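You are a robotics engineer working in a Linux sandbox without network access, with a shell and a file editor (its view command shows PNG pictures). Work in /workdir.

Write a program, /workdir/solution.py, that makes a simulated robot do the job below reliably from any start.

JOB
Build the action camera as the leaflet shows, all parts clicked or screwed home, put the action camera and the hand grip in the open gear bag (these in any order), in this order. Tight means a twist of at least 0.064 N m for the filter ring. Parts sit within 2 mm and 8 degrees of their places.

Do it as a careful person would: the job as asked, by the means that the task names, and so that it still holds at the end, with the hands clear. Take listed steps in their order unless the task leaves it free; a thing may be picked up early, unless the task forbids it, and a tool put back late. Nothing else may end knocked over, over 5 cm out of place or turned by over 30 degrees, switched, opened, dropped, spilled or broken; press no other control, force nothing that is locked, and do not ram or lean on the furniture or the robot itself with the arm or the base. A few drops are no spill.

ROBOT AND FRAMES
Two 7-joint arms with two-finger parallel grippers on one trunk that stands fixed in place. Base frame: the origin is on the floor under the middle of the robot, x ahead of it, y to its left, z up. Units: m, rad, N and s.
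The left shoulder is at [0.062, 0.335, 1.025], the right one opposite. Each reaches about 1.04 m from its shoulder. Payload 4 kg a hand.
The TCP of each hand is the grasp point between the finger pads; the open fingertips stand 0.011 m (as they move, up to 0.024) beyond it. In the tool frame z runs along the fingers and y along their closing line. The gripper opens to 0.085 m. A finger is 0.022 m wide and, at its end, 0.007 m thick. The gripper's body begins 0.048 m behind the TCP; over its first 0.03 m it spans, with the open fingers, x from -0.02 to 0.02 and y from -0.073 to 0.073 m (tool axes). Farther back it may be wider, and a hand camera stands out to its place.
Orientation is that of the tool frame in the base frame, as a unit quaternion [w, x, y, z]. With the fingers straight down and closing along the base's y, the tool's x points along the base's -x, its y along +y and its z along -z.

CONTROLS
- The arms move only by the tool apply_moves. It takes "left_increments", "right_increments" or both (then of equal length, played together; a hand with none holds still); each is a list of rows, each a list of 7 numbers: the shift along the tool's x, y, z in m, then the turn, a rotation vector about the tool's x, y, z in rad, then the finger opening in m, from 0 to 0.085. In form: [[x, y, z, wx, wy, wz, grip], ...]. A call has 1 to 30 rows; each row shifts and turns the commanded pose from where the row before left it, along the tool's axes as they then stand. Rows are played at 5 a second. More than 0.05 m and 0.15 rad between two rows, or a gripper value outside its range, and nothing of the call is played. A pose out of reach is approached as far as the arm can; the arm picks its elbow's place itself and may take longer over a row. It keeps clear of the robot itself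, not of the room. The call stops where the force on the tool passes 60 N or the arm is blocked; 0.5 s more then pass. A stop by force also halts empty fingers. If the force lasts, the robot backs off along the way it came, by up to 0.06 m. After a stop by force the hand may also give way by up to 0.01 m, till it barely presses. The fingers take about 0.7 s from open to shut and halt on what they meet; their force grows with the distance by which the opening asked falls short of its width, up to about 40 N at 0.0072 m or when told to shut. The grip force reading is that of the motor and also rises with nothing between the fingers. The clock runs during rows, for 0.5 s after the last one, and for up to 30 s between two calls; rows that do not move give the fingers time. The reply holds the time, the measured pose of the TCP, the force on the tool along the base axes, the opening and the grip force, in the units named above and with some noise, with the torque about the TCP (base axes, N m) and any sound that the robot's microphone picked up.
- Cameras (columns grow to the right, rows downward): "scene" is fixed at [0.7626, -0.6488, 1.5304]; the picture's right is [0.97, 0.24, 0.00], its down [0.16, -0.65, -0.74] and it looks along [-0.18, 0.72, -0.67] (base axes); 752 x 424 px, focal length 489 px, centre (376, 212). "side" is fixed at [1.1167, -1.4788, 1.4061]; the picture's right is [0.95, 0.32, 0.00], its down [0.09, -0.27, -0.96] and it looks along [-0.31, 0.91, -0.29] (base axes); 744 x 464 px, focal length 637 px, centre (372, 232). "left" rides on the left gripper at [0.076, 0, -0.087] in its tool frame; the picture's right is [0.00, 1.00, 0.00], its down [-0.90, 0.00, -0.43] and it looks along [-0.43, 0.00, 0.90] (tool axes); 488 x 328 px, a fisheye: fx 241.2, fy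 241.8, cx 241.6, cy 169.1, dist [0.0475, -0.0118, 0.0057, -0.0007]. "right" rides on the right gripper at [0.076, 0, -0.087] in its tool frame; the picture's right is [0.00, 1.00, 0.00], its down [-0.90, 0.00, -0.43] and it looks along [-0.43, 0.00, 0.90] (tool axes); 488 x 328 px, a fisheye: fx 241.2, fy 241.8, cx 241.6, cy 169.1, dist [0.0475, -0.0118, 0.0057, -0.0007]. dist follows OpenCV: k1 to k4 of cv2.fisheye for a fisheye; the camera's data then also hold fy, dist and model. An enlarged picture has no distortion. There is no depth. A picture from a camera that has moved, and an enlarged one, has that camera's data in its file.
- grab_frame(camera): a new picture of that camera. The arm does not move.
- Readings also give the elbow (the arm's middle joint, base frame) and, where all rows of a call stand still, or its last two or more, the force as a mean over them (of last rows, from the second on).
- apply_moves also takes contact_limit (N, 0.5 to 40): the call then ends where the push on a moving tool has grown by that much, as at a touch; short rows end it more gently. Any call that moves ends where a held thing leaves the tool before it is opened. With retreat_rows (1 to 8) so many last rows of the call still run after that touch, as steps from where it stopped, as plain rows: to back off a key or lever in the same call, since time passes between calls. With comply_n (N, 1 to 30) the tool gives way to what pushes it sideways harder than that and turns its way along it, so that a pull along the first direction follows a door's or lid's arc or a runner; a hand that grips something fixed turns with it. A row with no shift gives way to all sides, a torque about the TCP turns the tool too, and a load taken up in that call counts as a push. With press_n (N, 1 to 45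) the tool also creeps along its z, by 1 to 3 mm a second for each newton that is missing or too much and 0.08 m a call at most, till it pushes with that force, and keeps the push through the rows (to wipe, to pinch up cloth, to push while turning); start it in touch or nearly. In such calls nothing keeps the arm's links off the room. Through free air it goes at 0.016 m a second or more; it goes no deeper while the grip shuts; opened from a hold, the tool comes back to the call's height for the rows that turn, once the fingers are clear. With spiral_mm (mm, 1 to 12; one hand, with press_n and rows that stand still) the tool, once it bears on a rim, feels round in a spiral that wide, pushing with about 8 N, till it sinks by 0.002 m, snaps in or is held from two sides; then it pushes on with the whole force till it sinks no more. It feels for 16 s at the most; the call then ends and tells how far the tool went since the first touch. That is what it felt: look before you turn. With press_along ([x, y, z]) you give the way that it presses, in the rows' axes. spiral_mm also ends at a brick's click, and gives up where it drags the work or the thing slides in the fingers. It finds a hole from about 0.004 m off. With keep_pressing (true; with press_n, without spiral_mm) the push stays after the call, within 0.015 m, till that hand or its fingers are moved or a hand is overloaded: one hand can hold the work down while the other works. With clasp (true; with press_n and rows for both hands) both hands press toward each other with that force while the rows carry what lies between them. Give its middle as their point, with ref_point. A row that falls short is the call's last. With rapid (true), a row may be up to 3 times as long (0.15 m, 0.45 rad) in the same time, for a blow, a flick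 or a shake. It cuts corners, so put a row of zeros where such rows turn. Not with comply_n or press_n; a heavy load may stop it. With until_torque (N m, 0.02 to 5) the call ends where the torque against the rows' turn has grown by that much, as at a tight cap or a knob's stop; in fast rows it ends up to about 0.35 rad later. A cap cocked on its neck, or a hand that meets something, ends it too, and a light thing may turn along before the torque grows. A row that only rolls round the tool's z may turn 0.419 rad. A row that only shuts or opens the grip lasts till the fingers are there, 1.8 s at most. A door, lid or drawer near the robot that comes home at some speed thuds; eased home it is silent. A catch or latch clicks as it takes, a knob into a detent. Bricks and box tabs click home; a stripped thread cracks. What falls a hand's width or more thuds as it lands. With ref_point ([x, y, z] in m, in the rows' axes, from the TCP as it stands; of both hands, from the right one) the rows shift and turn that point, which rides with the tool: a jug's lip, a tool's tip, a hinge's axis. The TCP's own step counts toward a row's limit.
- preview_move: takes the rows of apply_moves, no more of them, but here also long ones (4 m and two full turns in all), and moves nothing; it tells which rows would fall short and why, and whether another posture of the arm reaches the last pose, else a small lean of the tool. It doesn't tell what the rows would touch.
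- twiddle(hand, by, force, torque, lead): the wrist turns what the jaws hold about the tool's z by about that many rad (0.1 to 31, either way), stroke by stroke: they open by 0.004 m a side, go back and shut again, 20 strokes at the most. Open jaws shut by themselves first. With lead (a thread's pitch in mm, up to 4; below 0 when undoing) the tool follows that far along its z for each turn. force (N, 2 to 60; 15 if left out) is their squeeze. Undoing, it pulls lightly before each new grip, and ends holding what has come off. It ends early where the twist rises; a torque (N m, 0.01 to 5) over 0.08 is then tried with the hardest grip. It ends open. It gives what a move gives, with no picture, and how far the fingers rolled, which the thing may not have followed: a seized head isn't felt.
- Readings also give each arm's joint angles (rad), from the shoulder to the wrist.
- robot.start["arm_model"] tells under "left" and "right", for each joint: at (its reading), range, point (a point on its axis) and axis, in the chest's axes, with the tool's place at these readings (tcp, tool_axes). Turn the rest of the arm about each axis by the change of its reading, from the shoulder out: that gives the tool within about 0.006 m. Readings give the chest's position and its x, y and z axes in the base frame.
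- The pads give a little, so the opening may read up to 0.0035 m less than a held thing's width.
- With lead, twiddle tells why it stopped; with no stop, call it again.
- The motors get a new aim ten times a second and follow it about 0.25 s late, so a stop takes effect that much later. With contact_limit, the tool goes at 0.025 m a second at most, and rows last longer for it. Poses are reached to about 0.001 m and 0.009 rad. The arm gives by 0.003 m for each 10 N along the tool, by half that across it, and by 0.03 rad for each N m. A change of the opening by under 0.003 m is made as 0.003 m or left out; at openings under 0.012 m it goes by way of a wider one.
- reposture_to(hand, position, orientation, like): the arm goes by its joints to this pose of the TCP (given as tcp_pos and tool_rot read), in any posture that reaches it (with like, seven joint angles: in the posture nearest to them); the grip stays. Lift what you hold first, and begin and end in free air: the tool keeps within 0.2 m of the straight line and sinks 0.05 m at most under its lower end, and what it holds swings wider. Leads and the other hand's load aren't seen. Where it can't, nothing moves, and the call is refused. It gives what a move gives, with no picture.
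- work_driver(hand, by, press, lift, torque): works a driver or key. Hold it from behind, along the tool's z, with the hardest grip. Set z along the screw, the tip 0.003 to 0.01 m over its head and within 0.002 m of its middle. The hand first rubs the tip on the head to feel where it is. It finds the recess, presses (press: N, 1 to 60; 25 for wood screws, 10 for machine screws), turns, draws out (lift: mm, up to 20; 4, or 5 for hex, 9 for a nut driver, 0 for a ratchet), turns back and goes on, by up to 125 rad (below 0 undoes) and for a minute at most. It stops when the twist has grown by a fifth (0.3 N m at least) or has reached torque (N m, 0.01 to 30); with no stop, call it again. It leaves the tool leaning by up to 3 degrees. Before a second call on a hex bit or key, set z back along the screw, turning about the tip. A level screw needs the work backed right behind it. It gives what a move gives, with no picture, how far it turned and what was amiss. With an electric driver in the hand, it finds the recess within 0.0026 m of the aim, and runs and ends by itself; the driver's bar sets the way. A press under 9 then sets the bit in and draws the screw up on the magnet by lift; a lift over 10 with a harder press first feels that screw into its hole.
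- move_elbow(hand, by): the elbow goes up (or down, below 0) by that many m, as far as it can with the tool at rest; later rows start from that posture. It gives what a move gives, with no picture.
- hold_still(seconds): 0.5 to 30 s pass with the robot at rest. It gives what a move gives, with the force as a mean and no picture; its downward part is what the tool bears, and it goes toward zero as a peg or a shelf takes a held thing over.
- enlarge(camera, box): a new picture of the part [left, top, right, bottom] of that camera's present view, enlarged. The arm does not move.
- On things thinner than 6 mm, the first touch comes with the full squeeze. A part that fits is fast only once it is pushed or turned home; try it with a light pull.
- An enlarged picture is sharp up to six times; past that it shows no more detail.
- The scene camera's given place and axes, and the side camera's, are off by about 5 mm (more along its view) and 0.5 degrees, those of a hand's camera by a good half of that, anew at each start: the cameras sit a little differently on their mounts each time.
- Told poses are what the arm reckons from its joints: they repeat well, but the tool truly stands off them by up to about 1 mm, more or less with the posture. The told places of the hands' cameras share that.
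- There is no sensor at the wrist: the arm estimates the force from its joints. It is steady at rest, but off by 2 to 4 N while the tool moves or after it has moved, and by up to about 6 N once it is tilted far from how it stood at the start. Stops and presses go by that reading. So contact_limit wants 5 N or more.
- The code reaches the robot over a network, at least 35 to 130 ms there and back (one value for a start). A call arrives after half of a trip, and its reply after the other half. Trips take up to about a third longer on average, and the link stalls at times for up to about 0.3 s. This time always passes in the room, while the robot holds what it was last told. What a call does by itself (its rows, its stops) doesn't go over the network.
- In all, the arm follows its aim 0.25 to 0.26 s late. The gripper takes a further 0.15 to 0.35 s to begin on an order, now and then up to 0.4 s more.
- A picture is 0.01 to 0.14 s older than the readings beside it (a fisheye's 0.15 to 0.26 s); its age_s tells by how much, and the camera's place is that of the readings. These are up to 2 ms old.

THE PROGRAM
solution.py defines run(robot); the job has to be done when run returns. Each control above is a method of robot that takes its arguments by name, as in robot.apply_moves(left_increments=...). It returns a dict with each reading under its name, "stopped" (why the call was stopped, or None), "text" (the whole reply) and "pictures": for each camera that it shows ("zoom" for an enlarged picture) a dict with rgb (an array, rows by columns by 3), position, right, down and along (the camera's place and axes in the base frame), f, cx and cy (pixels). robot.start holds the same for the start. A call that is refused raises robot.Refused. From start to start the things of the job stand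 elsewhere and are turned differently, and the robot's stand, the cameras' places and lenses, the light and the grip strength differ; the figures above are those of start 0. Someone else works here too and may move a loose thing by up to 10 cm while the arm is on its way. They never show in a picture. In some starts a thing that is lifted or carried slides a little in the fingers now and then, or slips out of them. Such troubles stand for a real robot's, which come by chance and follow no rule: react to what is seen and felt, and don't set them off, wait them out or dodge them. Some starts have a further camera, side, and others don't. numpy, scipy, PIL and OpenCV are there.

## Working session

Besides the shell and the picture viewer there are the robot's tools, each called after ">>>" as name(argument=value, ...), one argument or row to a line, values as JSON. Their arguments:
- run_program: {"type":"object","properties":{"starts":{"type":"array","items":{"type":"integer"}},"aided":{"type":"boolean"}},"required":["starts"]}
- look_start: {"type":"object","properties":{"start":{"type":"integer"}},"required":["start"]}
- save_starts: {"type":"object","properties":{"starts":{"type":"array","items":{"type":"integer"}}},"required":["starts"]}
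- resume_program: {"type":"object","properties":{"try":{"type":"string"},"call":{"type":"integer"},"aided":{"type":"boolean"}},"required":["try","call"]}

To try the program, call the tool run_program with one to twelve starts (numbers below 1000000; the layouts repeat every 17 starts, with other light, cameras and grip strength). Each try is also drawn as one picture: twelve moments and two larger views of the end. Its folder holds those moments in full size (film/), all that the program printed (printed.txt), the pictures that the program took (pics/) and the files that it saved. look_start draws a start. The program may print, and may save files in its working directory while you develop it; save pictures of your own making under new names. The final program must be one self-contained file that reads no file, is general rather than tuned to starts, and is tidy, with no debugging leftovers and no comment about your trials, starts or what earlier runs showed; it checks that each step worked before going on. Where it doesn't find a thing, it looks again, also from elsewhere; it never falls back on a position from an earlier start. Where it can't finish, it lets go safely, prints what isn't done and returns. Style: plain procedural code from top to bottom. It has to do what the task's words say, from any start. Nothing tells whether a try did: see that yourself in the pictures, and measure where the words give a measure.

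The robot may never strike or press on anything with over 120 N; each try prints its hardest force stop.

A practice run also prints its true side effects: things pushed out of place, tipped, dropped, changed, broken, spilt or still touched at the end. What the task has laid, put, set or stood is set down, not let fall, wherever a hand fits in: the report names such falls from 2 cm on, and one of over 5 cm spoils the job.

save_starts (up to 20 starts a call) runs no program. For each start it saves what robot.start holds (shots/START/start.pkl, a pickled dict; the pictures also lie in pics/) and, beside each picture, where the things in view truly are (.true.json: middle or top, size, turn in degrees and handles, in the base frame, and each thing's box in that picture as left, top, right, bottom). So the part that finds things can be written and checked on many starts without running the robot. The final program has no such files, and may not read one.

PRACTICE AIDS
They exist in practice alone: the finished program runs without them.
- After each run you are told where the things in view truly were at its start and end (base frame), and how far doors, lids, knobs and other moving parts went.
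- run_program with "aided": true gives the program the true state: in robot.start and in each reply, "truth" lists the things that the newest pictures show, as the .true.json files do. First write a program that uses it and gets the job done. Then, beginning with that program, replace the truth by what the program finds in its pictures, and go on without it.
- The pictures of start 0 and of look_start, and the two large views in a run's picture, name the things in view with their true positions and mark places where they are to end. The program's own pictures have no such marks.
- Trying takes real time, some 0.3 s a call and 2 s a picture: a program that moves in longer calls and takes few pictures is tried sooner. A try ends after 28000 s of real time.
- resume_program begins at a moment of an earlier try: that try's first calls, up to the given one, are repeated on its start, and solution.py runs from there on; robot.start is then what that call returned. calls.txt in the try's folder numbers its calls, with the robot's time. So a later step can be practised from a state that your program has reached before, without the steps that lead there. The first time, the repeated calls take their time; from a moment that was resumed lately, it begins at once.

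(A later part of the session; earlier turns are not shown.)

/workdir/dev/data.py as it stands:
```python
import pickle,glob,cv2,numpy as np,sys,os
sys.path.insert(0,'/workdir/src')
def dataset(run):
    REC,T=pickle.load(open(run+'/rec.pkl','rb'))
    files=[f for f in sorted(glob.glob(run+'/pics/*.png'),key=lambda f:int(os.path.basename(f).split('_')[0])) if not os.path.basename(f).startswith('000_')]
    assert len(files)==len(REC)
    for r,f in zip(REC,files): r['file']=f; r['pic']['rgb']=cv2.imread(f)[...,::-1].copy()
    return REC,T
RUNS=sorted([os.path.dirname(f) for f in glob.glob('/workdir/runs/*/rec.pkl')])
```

```bash
cd /workdir; cat src/d_fit.py src/e_search.py src/f_find.py; cat dev/layer.py
```

```text
# ---------------------------------------------------------------- fitting shapes to pictures

def camera_of(picture):
    return picture["tool"] @ state["mount"][picture["hand"]]


def pixels(picture, points):
    """Pixel places of points given in the camera's frame."""
    return points[..., :2] / np.maximum(points[..., 2:], 1e-3) * picture["f"] + picture["centre"]


def inside(picture, places, margin=0):
    size = picture["image"].shape[1::-1]
    return ((places > margin) & (places < np.subtract(size, 1 + margin))).all(-1)


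def edge_offsets(picture, places, normals, blur):
    """Offset along each normal to the sharp edges near it, and the trust in that offset."""
    steps = np.arange(-int(2.5 * blur) - 7, int(2.5 * blur) + 8)
    lines = places[:, None] + steps[:, None] * normals[:, None]
    tangents = normals[:, None, ::-1] * (1, -1)
    profile = sum(cv2.remap(picture["image"], (lines + k * tangents).astype(np.float32), None, cv2.INTER_LINEAR,
                            borderMode=cv2.BORDER_REPLICATE) for k in (-3, -1.5, 0, 1.5, 3)) / 5
    slope = profile[:, 2:] - profile[:, :-2]
    steep = np.linalg.norm(slope, axis=2)
    here, before, after = steep[:, 4:-4], steep[:, 3:-5], steep[:, 5:-3]
    # A shadow's border is as steep a few pixels to both sides; a thing's edge isn't.
    sharp = (here - np.minimum(steep[:, :-8], steep[:, 8:]) * 1.3) / (profile[:, 5:-5].mean(2) + 25)
    strength = np.where((here >= before) & (here > after), np.clip((sharp - 0.02) / 0.1, 0, 1), 0)
    place = steps[5:-5] + 0.5 * (before - after) / np.minimum(before + after - 2 * here, -1e-6)
    weight = strength * np.exp(-0.5 * (np.where(strength > 0, place, 0) / blur) ** 2)
    total = weight.sum(1)
    return (weight * place).sum(1) / (total + 1e-9), np.minimum(total, 1)


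def edge_terms(shape, pose, picture, blur, others=()):
    """Normal equations for a small move of the shape in its own frame, and the trust in each edge."""
    camera = camera_of(picture)
    view = inverse(camera) @ pose
    edges = visible_edges(shape, inverse(view)[:3, 3])
    world = carry(pose, edges[:, :3])
    edges = edges[~hidden(world, camera[:3, 3], [*others, *picture["blinds"]], 0.5 * MM)]
    edges = edges[inside(picture, pixels(picture, carry(view, edges[:, :3])), 4)]
    if not len(edges):
        return np.zeros((6, 6)), np.zeros(6), np.zeros(0)
    points = carry(view, edges[:, :3])
    places = pixels(picture, points)
    along = pixels(picture, carry(view, edges[:, :3] + MM * edges[:, 3:6])) - places
    normals = unit(along)[:, ::-1] * (1, -1)
    offsets, trust = edge_offsets(picture, places, normals, blur)
    scale = picture["f"] / points[:, 2:]
    push = np.c_[normals, -(normals * points[:, :2]).sum(1) / points[:, 2]] * scale @ view[:3, :3]
    slopes = np.c_[push, np.cross(edges[:, :3], push)]
    # Edges seen end-on crowd their samples together and count for less.
    weight = trust * np.linalg.norm(along, axis=1) / (scale[:, 0] * MM) / (4 * blur**2)
    return slopes.T * weight @ slopes, slopes.T * weight @ offsets, trust


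def motion(step):
    return shift(step[:3]) @ turn(step[3:])


def adjoint(pose):
    """Takes a small move given in a frame at pose to the same move in the outer frame."""
    spin = pose[:3, :3]
    return np.block([[spin, np.cross(pose[:3, 3], spin.T).T], [np.zeros((3, 3)), spin]])


def refine(shape, pose, picture, doubt, others=(), expected=None):
    """The pose fitted to the picture's edges, and the share of its edges that show there.
    doubt tells how far it may be from the expected pose, along and about the base axes."""
    expected = pose if expected is None else expected
    for blur in (2, 1.5, 1.5, 1, 1, 1):
        normal, pull, trust = edge_terms(shape, pose, picture, blur, others)
        axes = np.kron(np.eye(2), pose[:3, :3]) / doubt[:, None]
        off = np.r_[pose[:3, 3] - expected[:3, 3], rotvec_of(pose @ inverse(expected))] / doubt
        pose = pose @ motion(np.linalg.solve(normal + axes.T @ axes, pull - axes.T @ off))
    return pose, trust.sum() / max(len(trust), 25)


def colour_share(shape, pose, picture, others=()):
    """How much of the shape's paint shows in the picture, of what should be in sight."""
    camera, paint = camera_of(picture), moved(pose, shape)["paint"]
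    paint = paint[(unit(camera[:3, 3] - paint[:, :3]) * paint[:, 3:6]).sum(1) > 0.2]
    paint = paint[~hidden(paint[:, :3], camera[:3, 3], [*moved(pose, shape)["solids"], *others], -0.15 * MM)]
    agreement, within, _ = look_up(picture, colour_maps(picture), lambda x, y: paint[:, 6].astype(int),
                                   inverse(camera)[None], paint[:, :3])
    return (agreement * within).sum() / max(within.sum(), 5)


# ---------------------------------------------------------------- searching pictures for shapes

BINS = 12


def sharp_edges(image):
    """Mask of the sharp edges in a picture, and the direction across each."""
    dx, dy = cv2.Sobel(image, -1, 1, 0, scale=0.25), cv2.Sobel(image, -1, 0, 1, scale=0.25)
    xx, xy, yy = (cv2.GaussianBlur((a * b).sum(2), (0, 0), 0.8) for a, b in ((dx, dx), (dx, dy), (dy, dy)))
    angle = 0.5 * np.arctan2(2 * xy, xx - yy)
    steep = np.linalg.norm(dx * np.cos(angle)[..., None] + dy * np.sin(angle)[..., None], axis=2)
    rows, columns = np.indices(steep.shape, np.float32)
    beside = {k: cv2.remap(steep, columns + k * np.cos(angle), rows + k * np.sin(angle), cv2.INTER_LINEAR)
              for k in (-4, -1, 1, 4)}
    rise = steep - 1.3 * np.minimum(beside[-4], beside[4])
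    mask = (steep >= np.maximum(beside[-1], beside[1])) & (rise > 0.05 * (image.mean(2) + 25))
    mask &= steep > 2.5 * np.percentile(steep, 30)
    _, labels, stats, _ = cv2.connectedComponentsWithStats(mask.astype(np.uint8))
    return mask & (stats[labels, cv2.CC_STAT_AREA] >= 8), angle


def edge_distances(picture):
    """For each edge direction, how many pixels away the nearest such edge is."""
    if "distances" not in picture:
        mask, angle = sharp_edges(picture["image"])
        picture["distances"] = np.array([
            cv2.distanceTransform((~mask | (np.cos(2 * (angle - np.pi * k / BINS)) < 0.8)).astype(np.uint8), cv2.DIST_L2, 3)
            for k in range(BINS)])
    return picture["distances"]


def colour_maps(picture):
    """For each colour, how well each pixel agrees with it."""
    if "colours" not in picture:
        image = picture["image"] + 8
        value = picture["image"].max(2)
        features = (np.log(image[..., 0] / image[..., 1]), np.log(image[..., 2] / image[..., 1]), value / np.percentile(value, 85))
        picture["colours"] = np.array([
            np.clip(1 - sum(np.maximum(np.maximum(low - feature, feature - high), 0) / softness
                            for feature, (low, high), softness in zip(features, ranges, (0.06, 0.06, 0.15))), 0, 1)
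            for ranges in COLOURS.values()], np.float32)
    return picture["colours"]


def thinned(samples, count):
    return samples[np.random.default_rng(0).permutation(len(samples))[:count]].astype(np.float32)


def look_up(picture, maps, layer, views, points):
    """Values of the maps where the points fall in each view, and whether they fall inside."""
    height, width = maps.shape[1:]
    x, y, z = (views[:, k, :3] @ points.T + views[:, k, 3:] for k in range(3))
    z = np.maximum(z, np.float32(0.01))
    scale = np.float32(picture["f"]) / z
    column, row = ((v * scale + np.float32(c + 0.5)).astype(np.int32) for v, c in zip((x, y), picture["centre"]))
    within = (column >= 0) & (column < width) & (row >= 0) & (row < height)
    index = (layer(x / z, y / z) * height + row) * width + column
    return maps.take(index, mode="clip"), within & picture["free"].take(row * width + column, mode="clip"), scale


def edge_match(edges, views, eyes, picture, tolerance):
    a, b = (eyes @ edges[:, k:k + 3].T > (edges[:, :3] * edges[:, k:k + 3]).sum(1) for k in (6, 9))
    dx, dy, dz = (views[:, k, :3] @ edges[:, 3:6].T for k in range(3))

    def direction(x, y):
        return np.rint(np.arctan2(x * dz - dx, dy - y * dz) * np.float32(BINS / np.pi)).astype(np.int32) % BINS

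    distance, within, scale = look_up(picture, edge_distances(picture), direction, views, edges[:, :3])
    closeness = 1 / (1 + np.minimum(distance / (scale * np.float32(tolerance) + 0.7), 10) ** 2)
    seen = within & ((a != b) | (a & (edges[:, 12] == 0)))
    return ((closeness - np.float32(0.35)) * seen).sum(1) / (edges[:, 12] == 0).sum()


def paint_match(paint, views, eyes, picture):
    agreement, within, _ = look_up(picture, colour_maps(picture), lambda x, y: paint[:, 6].astype(np.int32), views, paint[:, :3])
    seen = within & (eyes @ paint[:, 3:6].T > (paint[:, :3] * paint[:, 3:6]).sum(1))
    return ((agreement - np.float32(0.4)) * seen).mean(1)


def match(shape, poses, pictures, tolerance, count):
    """How well the edges and colours of the shape at each pose agree with the pictures."""
    edges, paint = thinned(shape["edges"], count), thinned(shape["paint"], count // 2)
    score = np.zeros(len(poses))
    for picture in pictures:
        for chunk in np.array_split(np.arange(len(poses)), len(poses) * count // 100000 + 1):
            views = (inverse(camera_of(picture)) @ poses[chunk]).astype(np.float32)
            eyes = -(views[:, None, :3, 3] @ views[:, :3, :3])[:, 0]
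            score[chunk] += edge_match(edges, views, eyes, picture, tolerance) + 0.5 * paint_match(paint, views, eyes, picture)
    return score


def nudged(poses, steps, middle):
    """The poses shifted, and turned about the shape's middle, along the outer frame's axes."""
    spin = Rotation.from_rotvec(steps[:, 3:]).as_matrix()
    result = poses.copy()
    result[:, :3, :3] = spin @ poses[:, :3, :3]
    result[:, :3, 3] += steps[:, :3] + (poses[:, :3, :3] - result[:, :3, :3]) @ middle
    return result


def search(shape, starts, pictures, tolerance, limits, keep=12, finest=0.3 * MM):
    """Breeds the starts, each within the limits, toward the pose that matches best; returns it and its score."""
    points, middle = shape["edges"][:, :3], middle_of(shape)
    radius = np.linalg.norm(points - middle, axis=1).mean()
    probes = np.c_[thinned(points, 8), np.ones(8)].T
    random = np.random.default_rng(0)
    parent, steps = np.arange(len(starts)), np.zeros((len(starts), 6))
    while True:
        poses = nudged(starts[parent], steps, middle)
        score = match(shape, poses, pictures, tolerance, int(np.clip(30 * radius / tolerance, 150, 400)))
        if tolerance < finest:
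            return poses[score.argmax()], score.max()
        places, best = poses[:, :3] @ probes, []
        while len(best) < keep and score.max() > -np.inf:
            best.append(score.argmax())
            score[np.linalg.norm(places - places[best[-1]], axis=1).mean(1) < 1.5 * tolerance] = -np.inf
        brood = np.repeat(best, (240 / np.sqrt(1 + np.arange(len(best)))).astype(int))
        jitter = random.normal(size=(len(brood), 6)) * random.uniform(0.3, 1.3, (len(brood), 1))
        jitter *= tolerance * np.array([1, 1, 1.5, 1.5 / radius, 1.5 / radius, 1 / radius])
        parent = parent[np.r_[best, brood]]
        steps = np.vstack([steps[best], np.clip(steps[brood] + jitter, -limits, limits)])
        tolerance *= 0.78


# ---------------------------------------------------------------- the map of the table

CELL = 2 * MM
CORNER = np.array([0.1, -0.6])
GRID = CORNER + CELL * np.dstack(np.mgrid[:550, :620])
FLAT = np.array([1.0, 1.0, 0.0, 0.0, 0.0, 1.0])


def cells_of(points):
    cells = np.rint((points[..., :2] - CORNER) / CELL).astype(int).clip(0, np.subtract(GRID.shape[:2], 1))
    return cells[..., 0], cells[..., 1]


def placed(name):
    return moved(state["at"][name], state["shapes"][name])


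def relief(*left_out):
    """Height of the table and of all that stands on it, cell by cell."""
    heights = np.full(GRID.shape[:2], TABLE, np.float32)
    for name in set(state["at"]) - set(left_out):
        shape = placed(name)
        window = tuple(slice(max(cells.min() - 4, 0), cells.max() + 5) for cells in cells_of(shape["edges"]))
        sky = np.insert(GRID[window].reshape(-1, 2), 2, TABLE + 1, axis=1)
        for planes in shape["solids"]:
            enter, leave = crossing(sky, -UP, planes)
            heights[window] = np.maximum(heights[window], np.where(enter < leave, TABLE + 1 - enter, 0).reshape(GRID[window].shape[:2]))
    return heights


def masked(picture, solids, margin):
    """The picture with the pixels left out that show these solids."""
    camera = camera_of(picture)
    height, width = picture["free"].shape
    places = np.dstack(np.meshgrid(np.arange(1.5, width, 4), np.arange(1.5, height, 4)))
    far = carry(camera, np.insert((places.reshape(-1, 2) - picture["centre"]) / picture["f"], 2, 1, axis=1))
    covered = hidden(far, camera[:3, 3], solids, margin).reshape(places.shape[:2]).astype(np.uint8)
    return dict(picture, free=picture["free"] & (cv2.resize(covered, (width, height), interpolation=cv2.INTER_NEAREST) == 0))


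def rests(name):
    """The ways a thing can lie on a level top with its middle over the origin, the upright one first."""
    quarter = np.pi / 2
    tumbles = {"memory card": [(0, quarter, 0)], "battery": [(0, quarter, 0), (quarter, 0, 0), (0, np.pi, 0)],
               "lens module": [(0, quarter, 0), (quarter, 0, 0)], "shutter cap": [(0, quarter, 0)], "hand grip": [(0, quarter, 0)]}
    shape, poses = state["shapes"][name], [np.eye(4)]
    for tumble in tumbles.get(name, []):
        tumbled = moved(turn(tumble), shape)
        poses.append(shift(*-middle_of(tumbled)[:2], -tumbled["edges"][:, 2].min()) @ turn(tumble))
    return poses


def spread(name, rest, places, heights, yaw_step):
    """Poses of a thing that rests at each of the places, turned every way."""
    upright = rest[2, 2] > 0.9
    span = yaw_step if upright and name in ROUND else 2 * np.pi / (SAME.get(name, 1) if upright else 1)
    poses = np.tile([turn(0, 0, yaw) @ rest for yaw in np.arange(0, span - 1e-6, yaw_step)], (len(places), 1, 1, 1))
    poses[:, :, :3, 3] += np.c_[places, heights[cells_of(places)]][:, None]
    return poses.reshape(-1, 4, 4)


def square(half, step):
    count = int(round(half / step))
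    return np.mgrid[-count:count + 1, -count:count + 1].reshape(2, -1).T * step


def blobs(colour, size, pictures, heights, count):
    """The places where a patch of this colour and size stands out most from what is around."""
    points = np.dstack([GRID, heights + 0.6 * size])[::2, ::2].astype(np.float32)
    evidence = np.zeros(points.shape[:2], np.float32)
    for picture in pictures:
        view = inverse(camera_of(picture))[None].astype(np.float32)
        agreement, within, _ = look_up(picture, colour_maps(picture), lambda x, y: colour, view, points.reshape(-1, 3))
        evidence += (agreement * within).reshape(evidence.shape)
    smooth = cv2.GaussianBlur(evidence, (0, 0), size / CELL / 6)
    xx, xy, yy = (cv2.Sobel(smooth, -1, 2 - k, k) for k in range(3))
    contrast = -(xx + yy) - 0.7 * np.hypot(xx - yy, 2 * xy)
    peaks = (contrast >= cv2.dilate(contrast, np.ones((5, 5)))) & (heights[::2, ::2] < TABLE + 0.06)
    return points[peaks][np.argsort(-contrast[peaks])[:count], :2]


def find_furniture(name, pictures):
    """Pose of the board, the leaflet or the bag."""
    places = np.array([0.6, 0.0]) + square(0.42, 0.03)
    starts = spread(name, np.eye(4), places, np.full(GRID.shape[:2], TABLE), 0.2)
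    return search(SHAPES[name], starts, pictures, 0.015, FLAT * 0.3, finest=1.2 * MM)


def find_part(name, pictures, heights):
    """Pose of a part that may lie anywhere, good to a few mm."""
    shape = state["shapes"][name] if name == "body" else SHAPES[name]
    size = np.sort(np.ptp(shape["edges"][:, :3], axis=0))[1]
    shares = np.bincount(shape["paint"][:, 6].astype(int)) / len(shape["paint"])
    peaks = np.vstack([blobs(colour, size, pictures, heights, 7) for colour in np.flatnonzero(shares > 0.12)])
    places = (peaks[:, None] + square(0.012, 0.006)).reshape(-1, 2)
    starts = np.vstack([spread(name, rest, places, heights, 0.35) for rest in rests(name)])
    return search(state["shapes"][name], starts, pictures, 0.004, FLAT * 0.3, finest=0.8 * MM)


# ================================================================ development only
import pickle, time, sys, traceback
np.set_printoptions(precision=2, suppress=True, linewidth=200)
DEV = dict(calls=0, pics=0, fits=[], meta=[], truth={}, depth=0)
LOGF = open('log.txt', 'w')
TRUE = {'body': 'action camera', 'battery': 'camera battery'}
def log(*a):
    print(f"[{DEV['calls']}]" + ' ' * DEV['depth'], *a, file=LOGF, flush=True)
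def brief(v):
    if isinstance(v, np.ndarray) and v.shape == (4, 4):
        return f"<{v[0,3]*1e3:.1f},{v[1,3]*1e3:.1f},{v[2,3]*1e3:.1f} y{np.degrees(np.arctan2(v[1,0],v[0,0])):.1f} t{np.degrees(np.arccos(min(abs(v[2,2]),1))):.1f}>"
    if isinstance(v, dict): return f"pic{v.get('n')}"
    if isinstance(v, (list, tuple)): return '[' + ','.join(brief(x) for x in v[:4]) + ']'
    if isinstance(v, (float, np.floating)): return f"{v:.3f}"
    return getattr(v, '__name__', str(v))[:40]
_ask = ask
def ask(method, **arguments):
    DEV['calls'] += 1
    r = _ask(method, **arguments)
    for t in r.get('truth') or []:
        old = DEV['truth'].get(t['name']); DEV['truth'][t['name']] = t
        if old and np.linalg.norm(np.subtract(old['centre'], t['centre'])) > 0.006 and t['name'] != TRUE.get(state['held'], state['held']):
            log('TRUTH moved', t['name'], old['centre'], '->', t['centre'], t.get('yaw'), t.get('tilt'))
    extra = [l[:160] for l in r['text'].split('\n') if l and not l.startswith(('left_', 'right_', 'chest', 'time', 'right joints')) and 'as much as was asked' not in l]
    if method != 'enlarge' and extra: log('TEXT', extra)
    if 'press_n' in arguments or 'contact_limit' in arguments:
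        log('press %s' % arguments['press_n'] if 'press_n' in arguments else 'guard' + (' STOP' if r['stopped'] else ''), brief(tcp()), 'F', reading('ft_force'), 'Tz', reading('ft_torque')[2], 'w', reading('gripper_width'),
            'h %.2f' % height_in_body() if state['held'] and 'body' in state['at'] else '')
    return r
_photograph = photograph
def photograph(*a):
    p = _photograph(*a); DEV['pics'] += 1; p['n'] = DEV['pics']
    DEV['meta'].append(dict({k: p[k] for k in ('n', 'hand', 'tool', 'f', 'centre')}, w=reading('gripper_width'), tint=state['tint'].get(p['hand']), truth=dict(DEV['truth']),
        state={k: (dict(v) if isinstance(v, dict) else list(v) if isinstance(v, list) else v) for k, v in state.items() if k not in ('robot', 'reading')}))
    return p
_refine = refine
def refine(shape, pose, picture, doubt, others=(), expected=None):
    out, share = _refine(shape, pose, picture, doubt, others, expected)
    DEV['fits'].append(dict(n=picture['n'], by=sys._getframe(1).f_code.co_name, shape=shape, pose=out, start=pose, share=share, tool=picture['tool'], blinds=[*picture['blinds'], *others], mount=state['mount'][picture['hand']]))
    DEV.setdefault('shares', []).append(round(float(share), 2))
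    return out, share
def traced(name):
    f = globals()[name]
    def g(*a, **k):
        big = name in ('fit', 'pack', 'survey', 'put_aside', 'insert', 'screw_ring', 'set_down', 'recover', 'pick')
        if name in ('fit', 'pack'):
            pickle.dump(({k: v for k, v in state.items() if k not in ('robot', 'reading')}), open(f"state_{DEV['calls']}.pkl", 'wb'))
        if big: log('>', name, *[brief(x) for x in a]); DEV['depth'] += 1
        DEV['shares'] = []; t0 = time.process_time()
        before = state['grip'] if name == 'measure_grip' else state['at'].get(a[0]) if name == 'measure' else None
        try: r = f(*a, **k)
        except Mishap as m:
            if big: log('MISHAP', m)
            raise
        finally: DEV['depth'] -= big
        note = ''
        if name == 'measure_grip':
            d = state['grip'] @ inverse(before); note = f"d={(state['grip']-before)[:3,3]*1e3} r={np.degrees(rotvec_of(d))}"
        if name == 'measure': note = brief(state['at'][a[0]]) + f" d={(state['at'][a[0]]-before)[:3,3]*1e3}"
        if name == 'locate':
            t = DEV['truth'].get(TRUE.get(a[0], a[0])); note = brief(state['at'][a[0]]) + (f" true {t['centre']} {t['yaw']} {t['tilt']}" if t else '')
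        if name == 'locate_bag': note = brief(state['at']['bag']) + str(DEV['truth'].get('open gear bag', {}).get('centre'))
        if name == 'survey': note = ' '.join(f"{n}{brief(p)}" for n, p in state['at'].items())
        if name == 'calibrate':
            e = inverse(MOUNT) @ state['mount'][state['hand']]; note = f"{e[:3,3]*1e3} {np.degrees(rotvec_of(e))}"
        if name == 'creep':
            e = inverse(tcp()) @ a[0]; log('creep', (e[:3, 3] * 1e3).round(2), np.degrees(rotvec_of(e)).round(2), 'tol', a[1] * 1e3); return r
        if not big or name == 'survey': log(name, *[brief(x) for x in a[:1 if name == 'sits' else 2]], '=', brief(r) if r is not None else '', note, DEV['shares'] or '', f"{time.process_time()-t0:.1f}s")
        return r
    g.__name__ = name; globals()[name] = g
for _n in ('fit', 'pack', 'survey', 'put_aside', 'insert', 'screw_ring', 'set_down', 'recover', 'pick', 'locate', 'locate_bag', 'measure', 'measure_grip', 'sits', 'body_turn', 'calibrate', 'find_part', 'find_furniture', 'creep'): traced(_n)
_run = run
def run(robot):
    try:
        if RESUME:
            state.update(pickle.load(open(RESUME, 'rb')), robot=robot, reading=robot.start)
            robot.start['pictures'] = {h: dict(cx=241.6, cy=169.1, f=241.2, dist=[0.0475], rgb=np.zeros((328, 488, 3))) for h in HANDS}
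            ask('hold_still', seconds=0.5); work(robot)
        else: _run(robot)
    except Exception:
        print(traceback.format_exc()[-1500:])
    finally:
        pickle.dump((DEV['meta'], DEV['fits']), open('fits.pkl', 'wb')); print('calls', DEV['calls'], 'pics', DEV['pics'], 'time', state['reading']['time'], 'cpu %.0f' % time.process_time())
```

```bash
cd /workdir; sh dev/build.sh; cat dev/vis.py dev/mont.py; cat dev/build.sh
```

```text
1528 solution.py
import sys; sys.path.insert(0,'/workdir/dev')
from data import *
from mont import mont
import glob as _g
for _f in sorted(_g.glob('/workdir/src/[a-f]_*.py')): exec(compile(open(_f).read(),_f,'exec'))
np.set_printoptions(precision=3,suppress=True,linewidth=200)
NOM=shift(0.076,0,-0.087)@turn(0,-np.radians(25.5),0)@turn(0,0,np.pi/2)
def cpose(p):
    C=np.eye(4); C[:3,:3]=Rotation.from_matrix(np.array([p['right'],p['down'],p['along']]).T).as_matrix(); C[:3,3]=p['position']; return C
def load(run):
    R,T=dataset(run); st={}
    for h in HANDS:
        rs=[r for r in R if r['hand']==h]
        off=np.median([(cpose(r['pic'])@inverse(NOM))[:3,3]-r['reading'][h+'_tcp_pos'] for r in rs],0)
        for r in rs:
            p=r['pic']
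            r.update(tool=shift(-off)@cpose(p)@inverse(NOM),f=p['f'],centre=np.array([p['cx']-.5,p['cy']-.5]),image=cv2.GaussianBlur(p['rgb'].astype(np.float32),(0,0),0.7),blinds=[],w=r['reading'][h+'_gripper_width'],rgb=p['rgb'])
    state['mount']={h:NOM.copy() for h in HANDS}
    return R,T
def true_pose(t):
    return shift(t['centre'])@turn(0,0,np.radians(t['yaw']))@shift(0,0,-t['size'][2]/2)
def overlay(pic,items,s=1,gamma=0.6,blur=1.0):
    im=np.ascontiguousarray((255*(pic['rgb']/255.)**gamma).astype('uint8')[...,::-1]); im=cv2.resize(im,None,fx=s,fy=s,interpolation=cv2.INTER_CUBIC)
    cam=camera_of(pic)
    for shape,pose in items:
        view=inverse(cam)@pose; e=visible_edges(shape,inverse(view)[:3,3])
        e=e[~hidden(carry(pose,e[:,:3]),cam[:3,3],pic['blinds'],0.0005)]
        u=pixels(pic,carry(view,e[:,:3])); k=inside(pic,u,0); e=e[k]; u=u[k]
        if not len(u): continue
        n=unit(pixels(pic,carry(view,e[:,:3]+MM*e[:,3:6]))-u)[:,::-1]*(1,-1)
        o,t=edge_offsets(pic,u,n,blur)
        for q,tt in zip(u,t):
            cv2.circle(im,tuple(int(v) for v in np.round(((q+.5)*s-.5)*16)),20,(0,255,0) if tt>0.4 else (0,0,255),-1,cv2.LINE_AA,4)
    return im
def rectify(pic,pose,half=(45,30),s=10):
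    xs=((np.arange(2*half[0]*s)+.5)/s-half[0])*MM; ys=-((np.arange(2*half[1]*s)+.5)/s-half[1])*MM
    X,Y=np.meshgrid(xs,ys); P=carry(inverse(camera_of(pic))@pose,np.dstack([X,Y,0*X]))
    return cv2.remap(pic['rgb'],pixels(pic,P).astype(np.float32),None,cv2.INTER_CUBIC)
def grid(im,half,s,gamma=0.5):
    im=np.ascontiguousarray((255*(np.clip(im,0,255)/255.)**gamma).astype('uint8')[...,::-1])
    for x in range(-half[0]//5*5,half[0],5):
        for y in range(-half[1]//5*5,half[1],5):
            cv2.circle(im,(int((x+half[0])*s),int((half[1]-y)*s)),2 if x%10==0 and y%10==0 else 1,(0,0,255) if x==0 or y==0 else (0,255,255),-1)
    return im
TRUE={'body':'action camera','memory card':'memory card','battery':'camera battery','lens module':'lens module','front cover':'front cover','filter ring':'filter ring','lens cap':'lens cap','shutter cap':'shutter cap','hand grip':'hand grip'}
PM=pickle.load(open('/workdir/dev/padmounts.pkl','rb'))
def board_pose(T):
    t=[t for n,t in T.items() if 'board' in n][0]; return shift(t['centre'][0],t['centre'][1],0.74)@turn(0,0,np.radians(t['yaw']))
def leaf_pose(T):
    t=[t for n,t in T.items() if 'leaf' in n][0]; return shift(t['centre'][0],t['centre'][1],0.74)@turn(0,0,np.radians(t['yaw']))
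def bag_pose(T):
    c=np.array(T['open gear bag']['corners']); d=c[1]-c[0]; return shift(*c.mean(0)[:2],0.74)@turn(0,0,np.arctan2(d[1],d[0]))
def tint_of(images):
    px=np.vstack([im.reshape(-1,3)[::7] for im in images])+8
    px=px[(px[:,1]>np.percentile(px[:,1],55))&(px.max(1)<255)]
    cool=px[:,2]/px[:,0]; lo,hi=np.percentile(cool,(70,90)); t=px[(cool>lo)&(cool<hi)].mean(0)-8
    return t/t[1]
def ready(run,tags=None):
    R,T=load(run); state['mount']={h:PM[run,h] for h in HANDS}
    tint={h:tint_of([r['image'] for r in R if r['hand']==h and r['tag'][:4]=='tile']) for h in HANDS}
    R=[r for r in R if r['hand'] and r['key']=='zoom']
    out=[]
    for r in R:
        if tags and not r['tag'].startswith(tags): continue
        r['image']=(r['image']/tint[r['hand']]).astype(np.float32); r['blinds']=moved(r['tool'],fingers_shape(r['w']))['solids']; r['free']=np.ones((488,488),bool)
        out.append(masked(r,r['blinds'],0.0015))
    state['at']={}; state['shapes']=dict(SHAPES); state['shapes']['memory card']=joined(SHAPES['holder'],SHAPES['memory card']); state['tint']=tint
    return out,T
import sys,cv2,numpy as np,glob
def mont(files,out,cols=4,size=None,label=True):
    ims=[cv2.imread(f) if isinstance(f,str) else f for f in files]
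    if size is None: size=(ims[0].shape[1],ims[0].shape[0])
    res=[]
    for f,i in zip(files,ims):
        s=min(size[0]/i.shape[1],size[1]/i.shape[0]); j=cv2.resize(i,None,fx=s,fy=s,interpolation=cv2.INTER_AREA if s<1 else cv2.INTER_CUBIC)
        k=np.zeros((size[1],size[0],3),np.uint8); k[:j.shape[0],:j.shape[1]]=j[:size[1],:size[0]]
        if label and isinstance(f,str): cv2.putText(k,f.split('/')[-1][:-4],(3,14),0,0.45,(0,255,255),1)
        res.append(k)
    while len(res)%cols: res.append(res[0]*0)
    cv2.imwrite(out,np.vstack([np.hstack(res[i:i+cols]) for i in range(0,len(res),cols)]))
if __name__=='__main__':
    size=tuple(map(int,sys.argv[3].split('x')))
    mont(sys.argv[4:],sys.argv[1],int(sys.argv[2]),size)
cd /workdir
if [ "$1" = final ]; then cat src/[a-z]_*.py > solution.py; else cat src/[a-z]_*.py dev/layer.py > solution.py; echo "RESUME = '$1'" >> solution.py; fi
python3 -m py_compile solution.py && wc -l solution.py
```

>>> run_program(
  starts=[38],
  aided=true,
)

```text
start 38: the program ran to its end; ended at 925 s after 703 calls; force stops 0; side effects: none; picture: runs/016_start38/film.png
truly, at the start (base frame, m): action camera middle [0.541, -0.101, 0.756], turned 25.0 degrees; memory card middle [0.541, 0.018, 0.761], turned -45.0 degrees; camera battery middle [0.605, 0.08, 0.752], turned 81.0 degrees; lens module middle [0.63, -0.029, 0.767], turned 55.0 degrees; front cover middle [0.714, -0.17, 0.76], turned -45.0 degrees; filter ring middle [0.626, -0.202, 0.754], turned -45.0 degrees; lens cap middle [0.699, -0.262, 0.754], turned -9.0 degrees; shutter cap middle [0.624, -0.091, 0.753], turned 178.0 degrees; open gear bag middle [0.654, 0.28, 0.794]; hand grip middle [0.393, -0.088, 0.789], turned -30.0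 degrees
truly, at the end (base frame, m): action camera middle [0.658, 0.28, 0.748], turned 44.0 degrees; memory card middle [0.679, 0.301, 0.757], turned -136.0 degrees; camera battery middle [0.668, 0.29, 0.757], turned -137.0 degrees; lens module middle [0.646, 0.27, 0.763], turned 45.0 degrees; front cover middle [0.657, 0.28, 0.766], turned 45.0 degrees; filter ring middle [0.646, 0.27, 0.778], turned -29.0 degrees; lens cap middle [0.646, 0.27, 0.781], turned 103.0 degrees; shutter cap middle [0.672, 0.294, 0.777], turned -162.0 degrees; open gear bag middle [0.654, 0.28, 0.794]; hand grip middle [0.393, -0.088, 0.789], turned -30.0 degrees; cabin door lever middle [0.608, 0.624, 1.021], turned to -0.0 degrees (shut 0.0, open 40.0); camera leaflet middle [0.882, 0.041, 0.873], turned -42.0 degrees
truly, parts that move: cabin door lever turns from 0 (shut) to 40 (open) degrees: -0 at the start, -0 to -0 on the way, -0 at the end; cabin door turns from 0 (shut) to 100 (open) degrees: 0 at the start, 0 to 0 on the way, 0 at the end
front cover: the front cover doesn't go in
hand grip: stopped in row 13 (left hand): the arm was blocked (forearm on something outside); the commanded pose is now the measured one
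hand grip: stopped in row 2 (left hand): the arm was blocked; the commanded pose is now the measured one
hand grip: stopped in row 2 (left hand): the arm was blocked (forearm on something outside); the commanded pose is now the measured one
hand grip: stopped in row 2 (left hand): the arm was blocked (forearm on something outside); the commanded pose is now the measured one
hand grip: stopped in row 2 (left hand): the arm was blocked; the commanded pose is now the measured one
hand grip: stopped in row 2 (left hand): the arm was blocked (forearm on something outside); the commanded pose is now the measured one
hand grip: stopped in row 2 (left hand): the arm was blocked (forearm on something outside); the commanded pose is now the measured one
Traceback (most recent call last):
  File "solution.py", line 1523, in run
    else: _run(robot)
          ~~~~^^^^^^^
  File "solution.py", line 1418, in run
    work(robot)
    ~~~~^^^^^^^
  File "solution.py", line 1440, in work
    recover()
    ~~~~~~~^^
  File "solution.py", line 1495, in g
    try: r = f(*a, **k)
             ~^^^^^^^^^
  File "solution.py", line 1408, in recover
    straight(raised(tcp(), 0.04))
    ~~~~~~~~^^^^^^^^^^^^^^^^^^^^^
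  File "solution.py", line 674, in straight
    return follow(between(state["hand"], tcp(), goal, step), **options)
  File "solution.py", line 660, in follow
    raise Mishap(stopped)
<run_path>.Mishap: stopped in row 2 (left hand): the arm was blocked (forearm on something outside); the commanded pose is now the measured one

calls 703 pics 102 time 925.2 cpu 76
```

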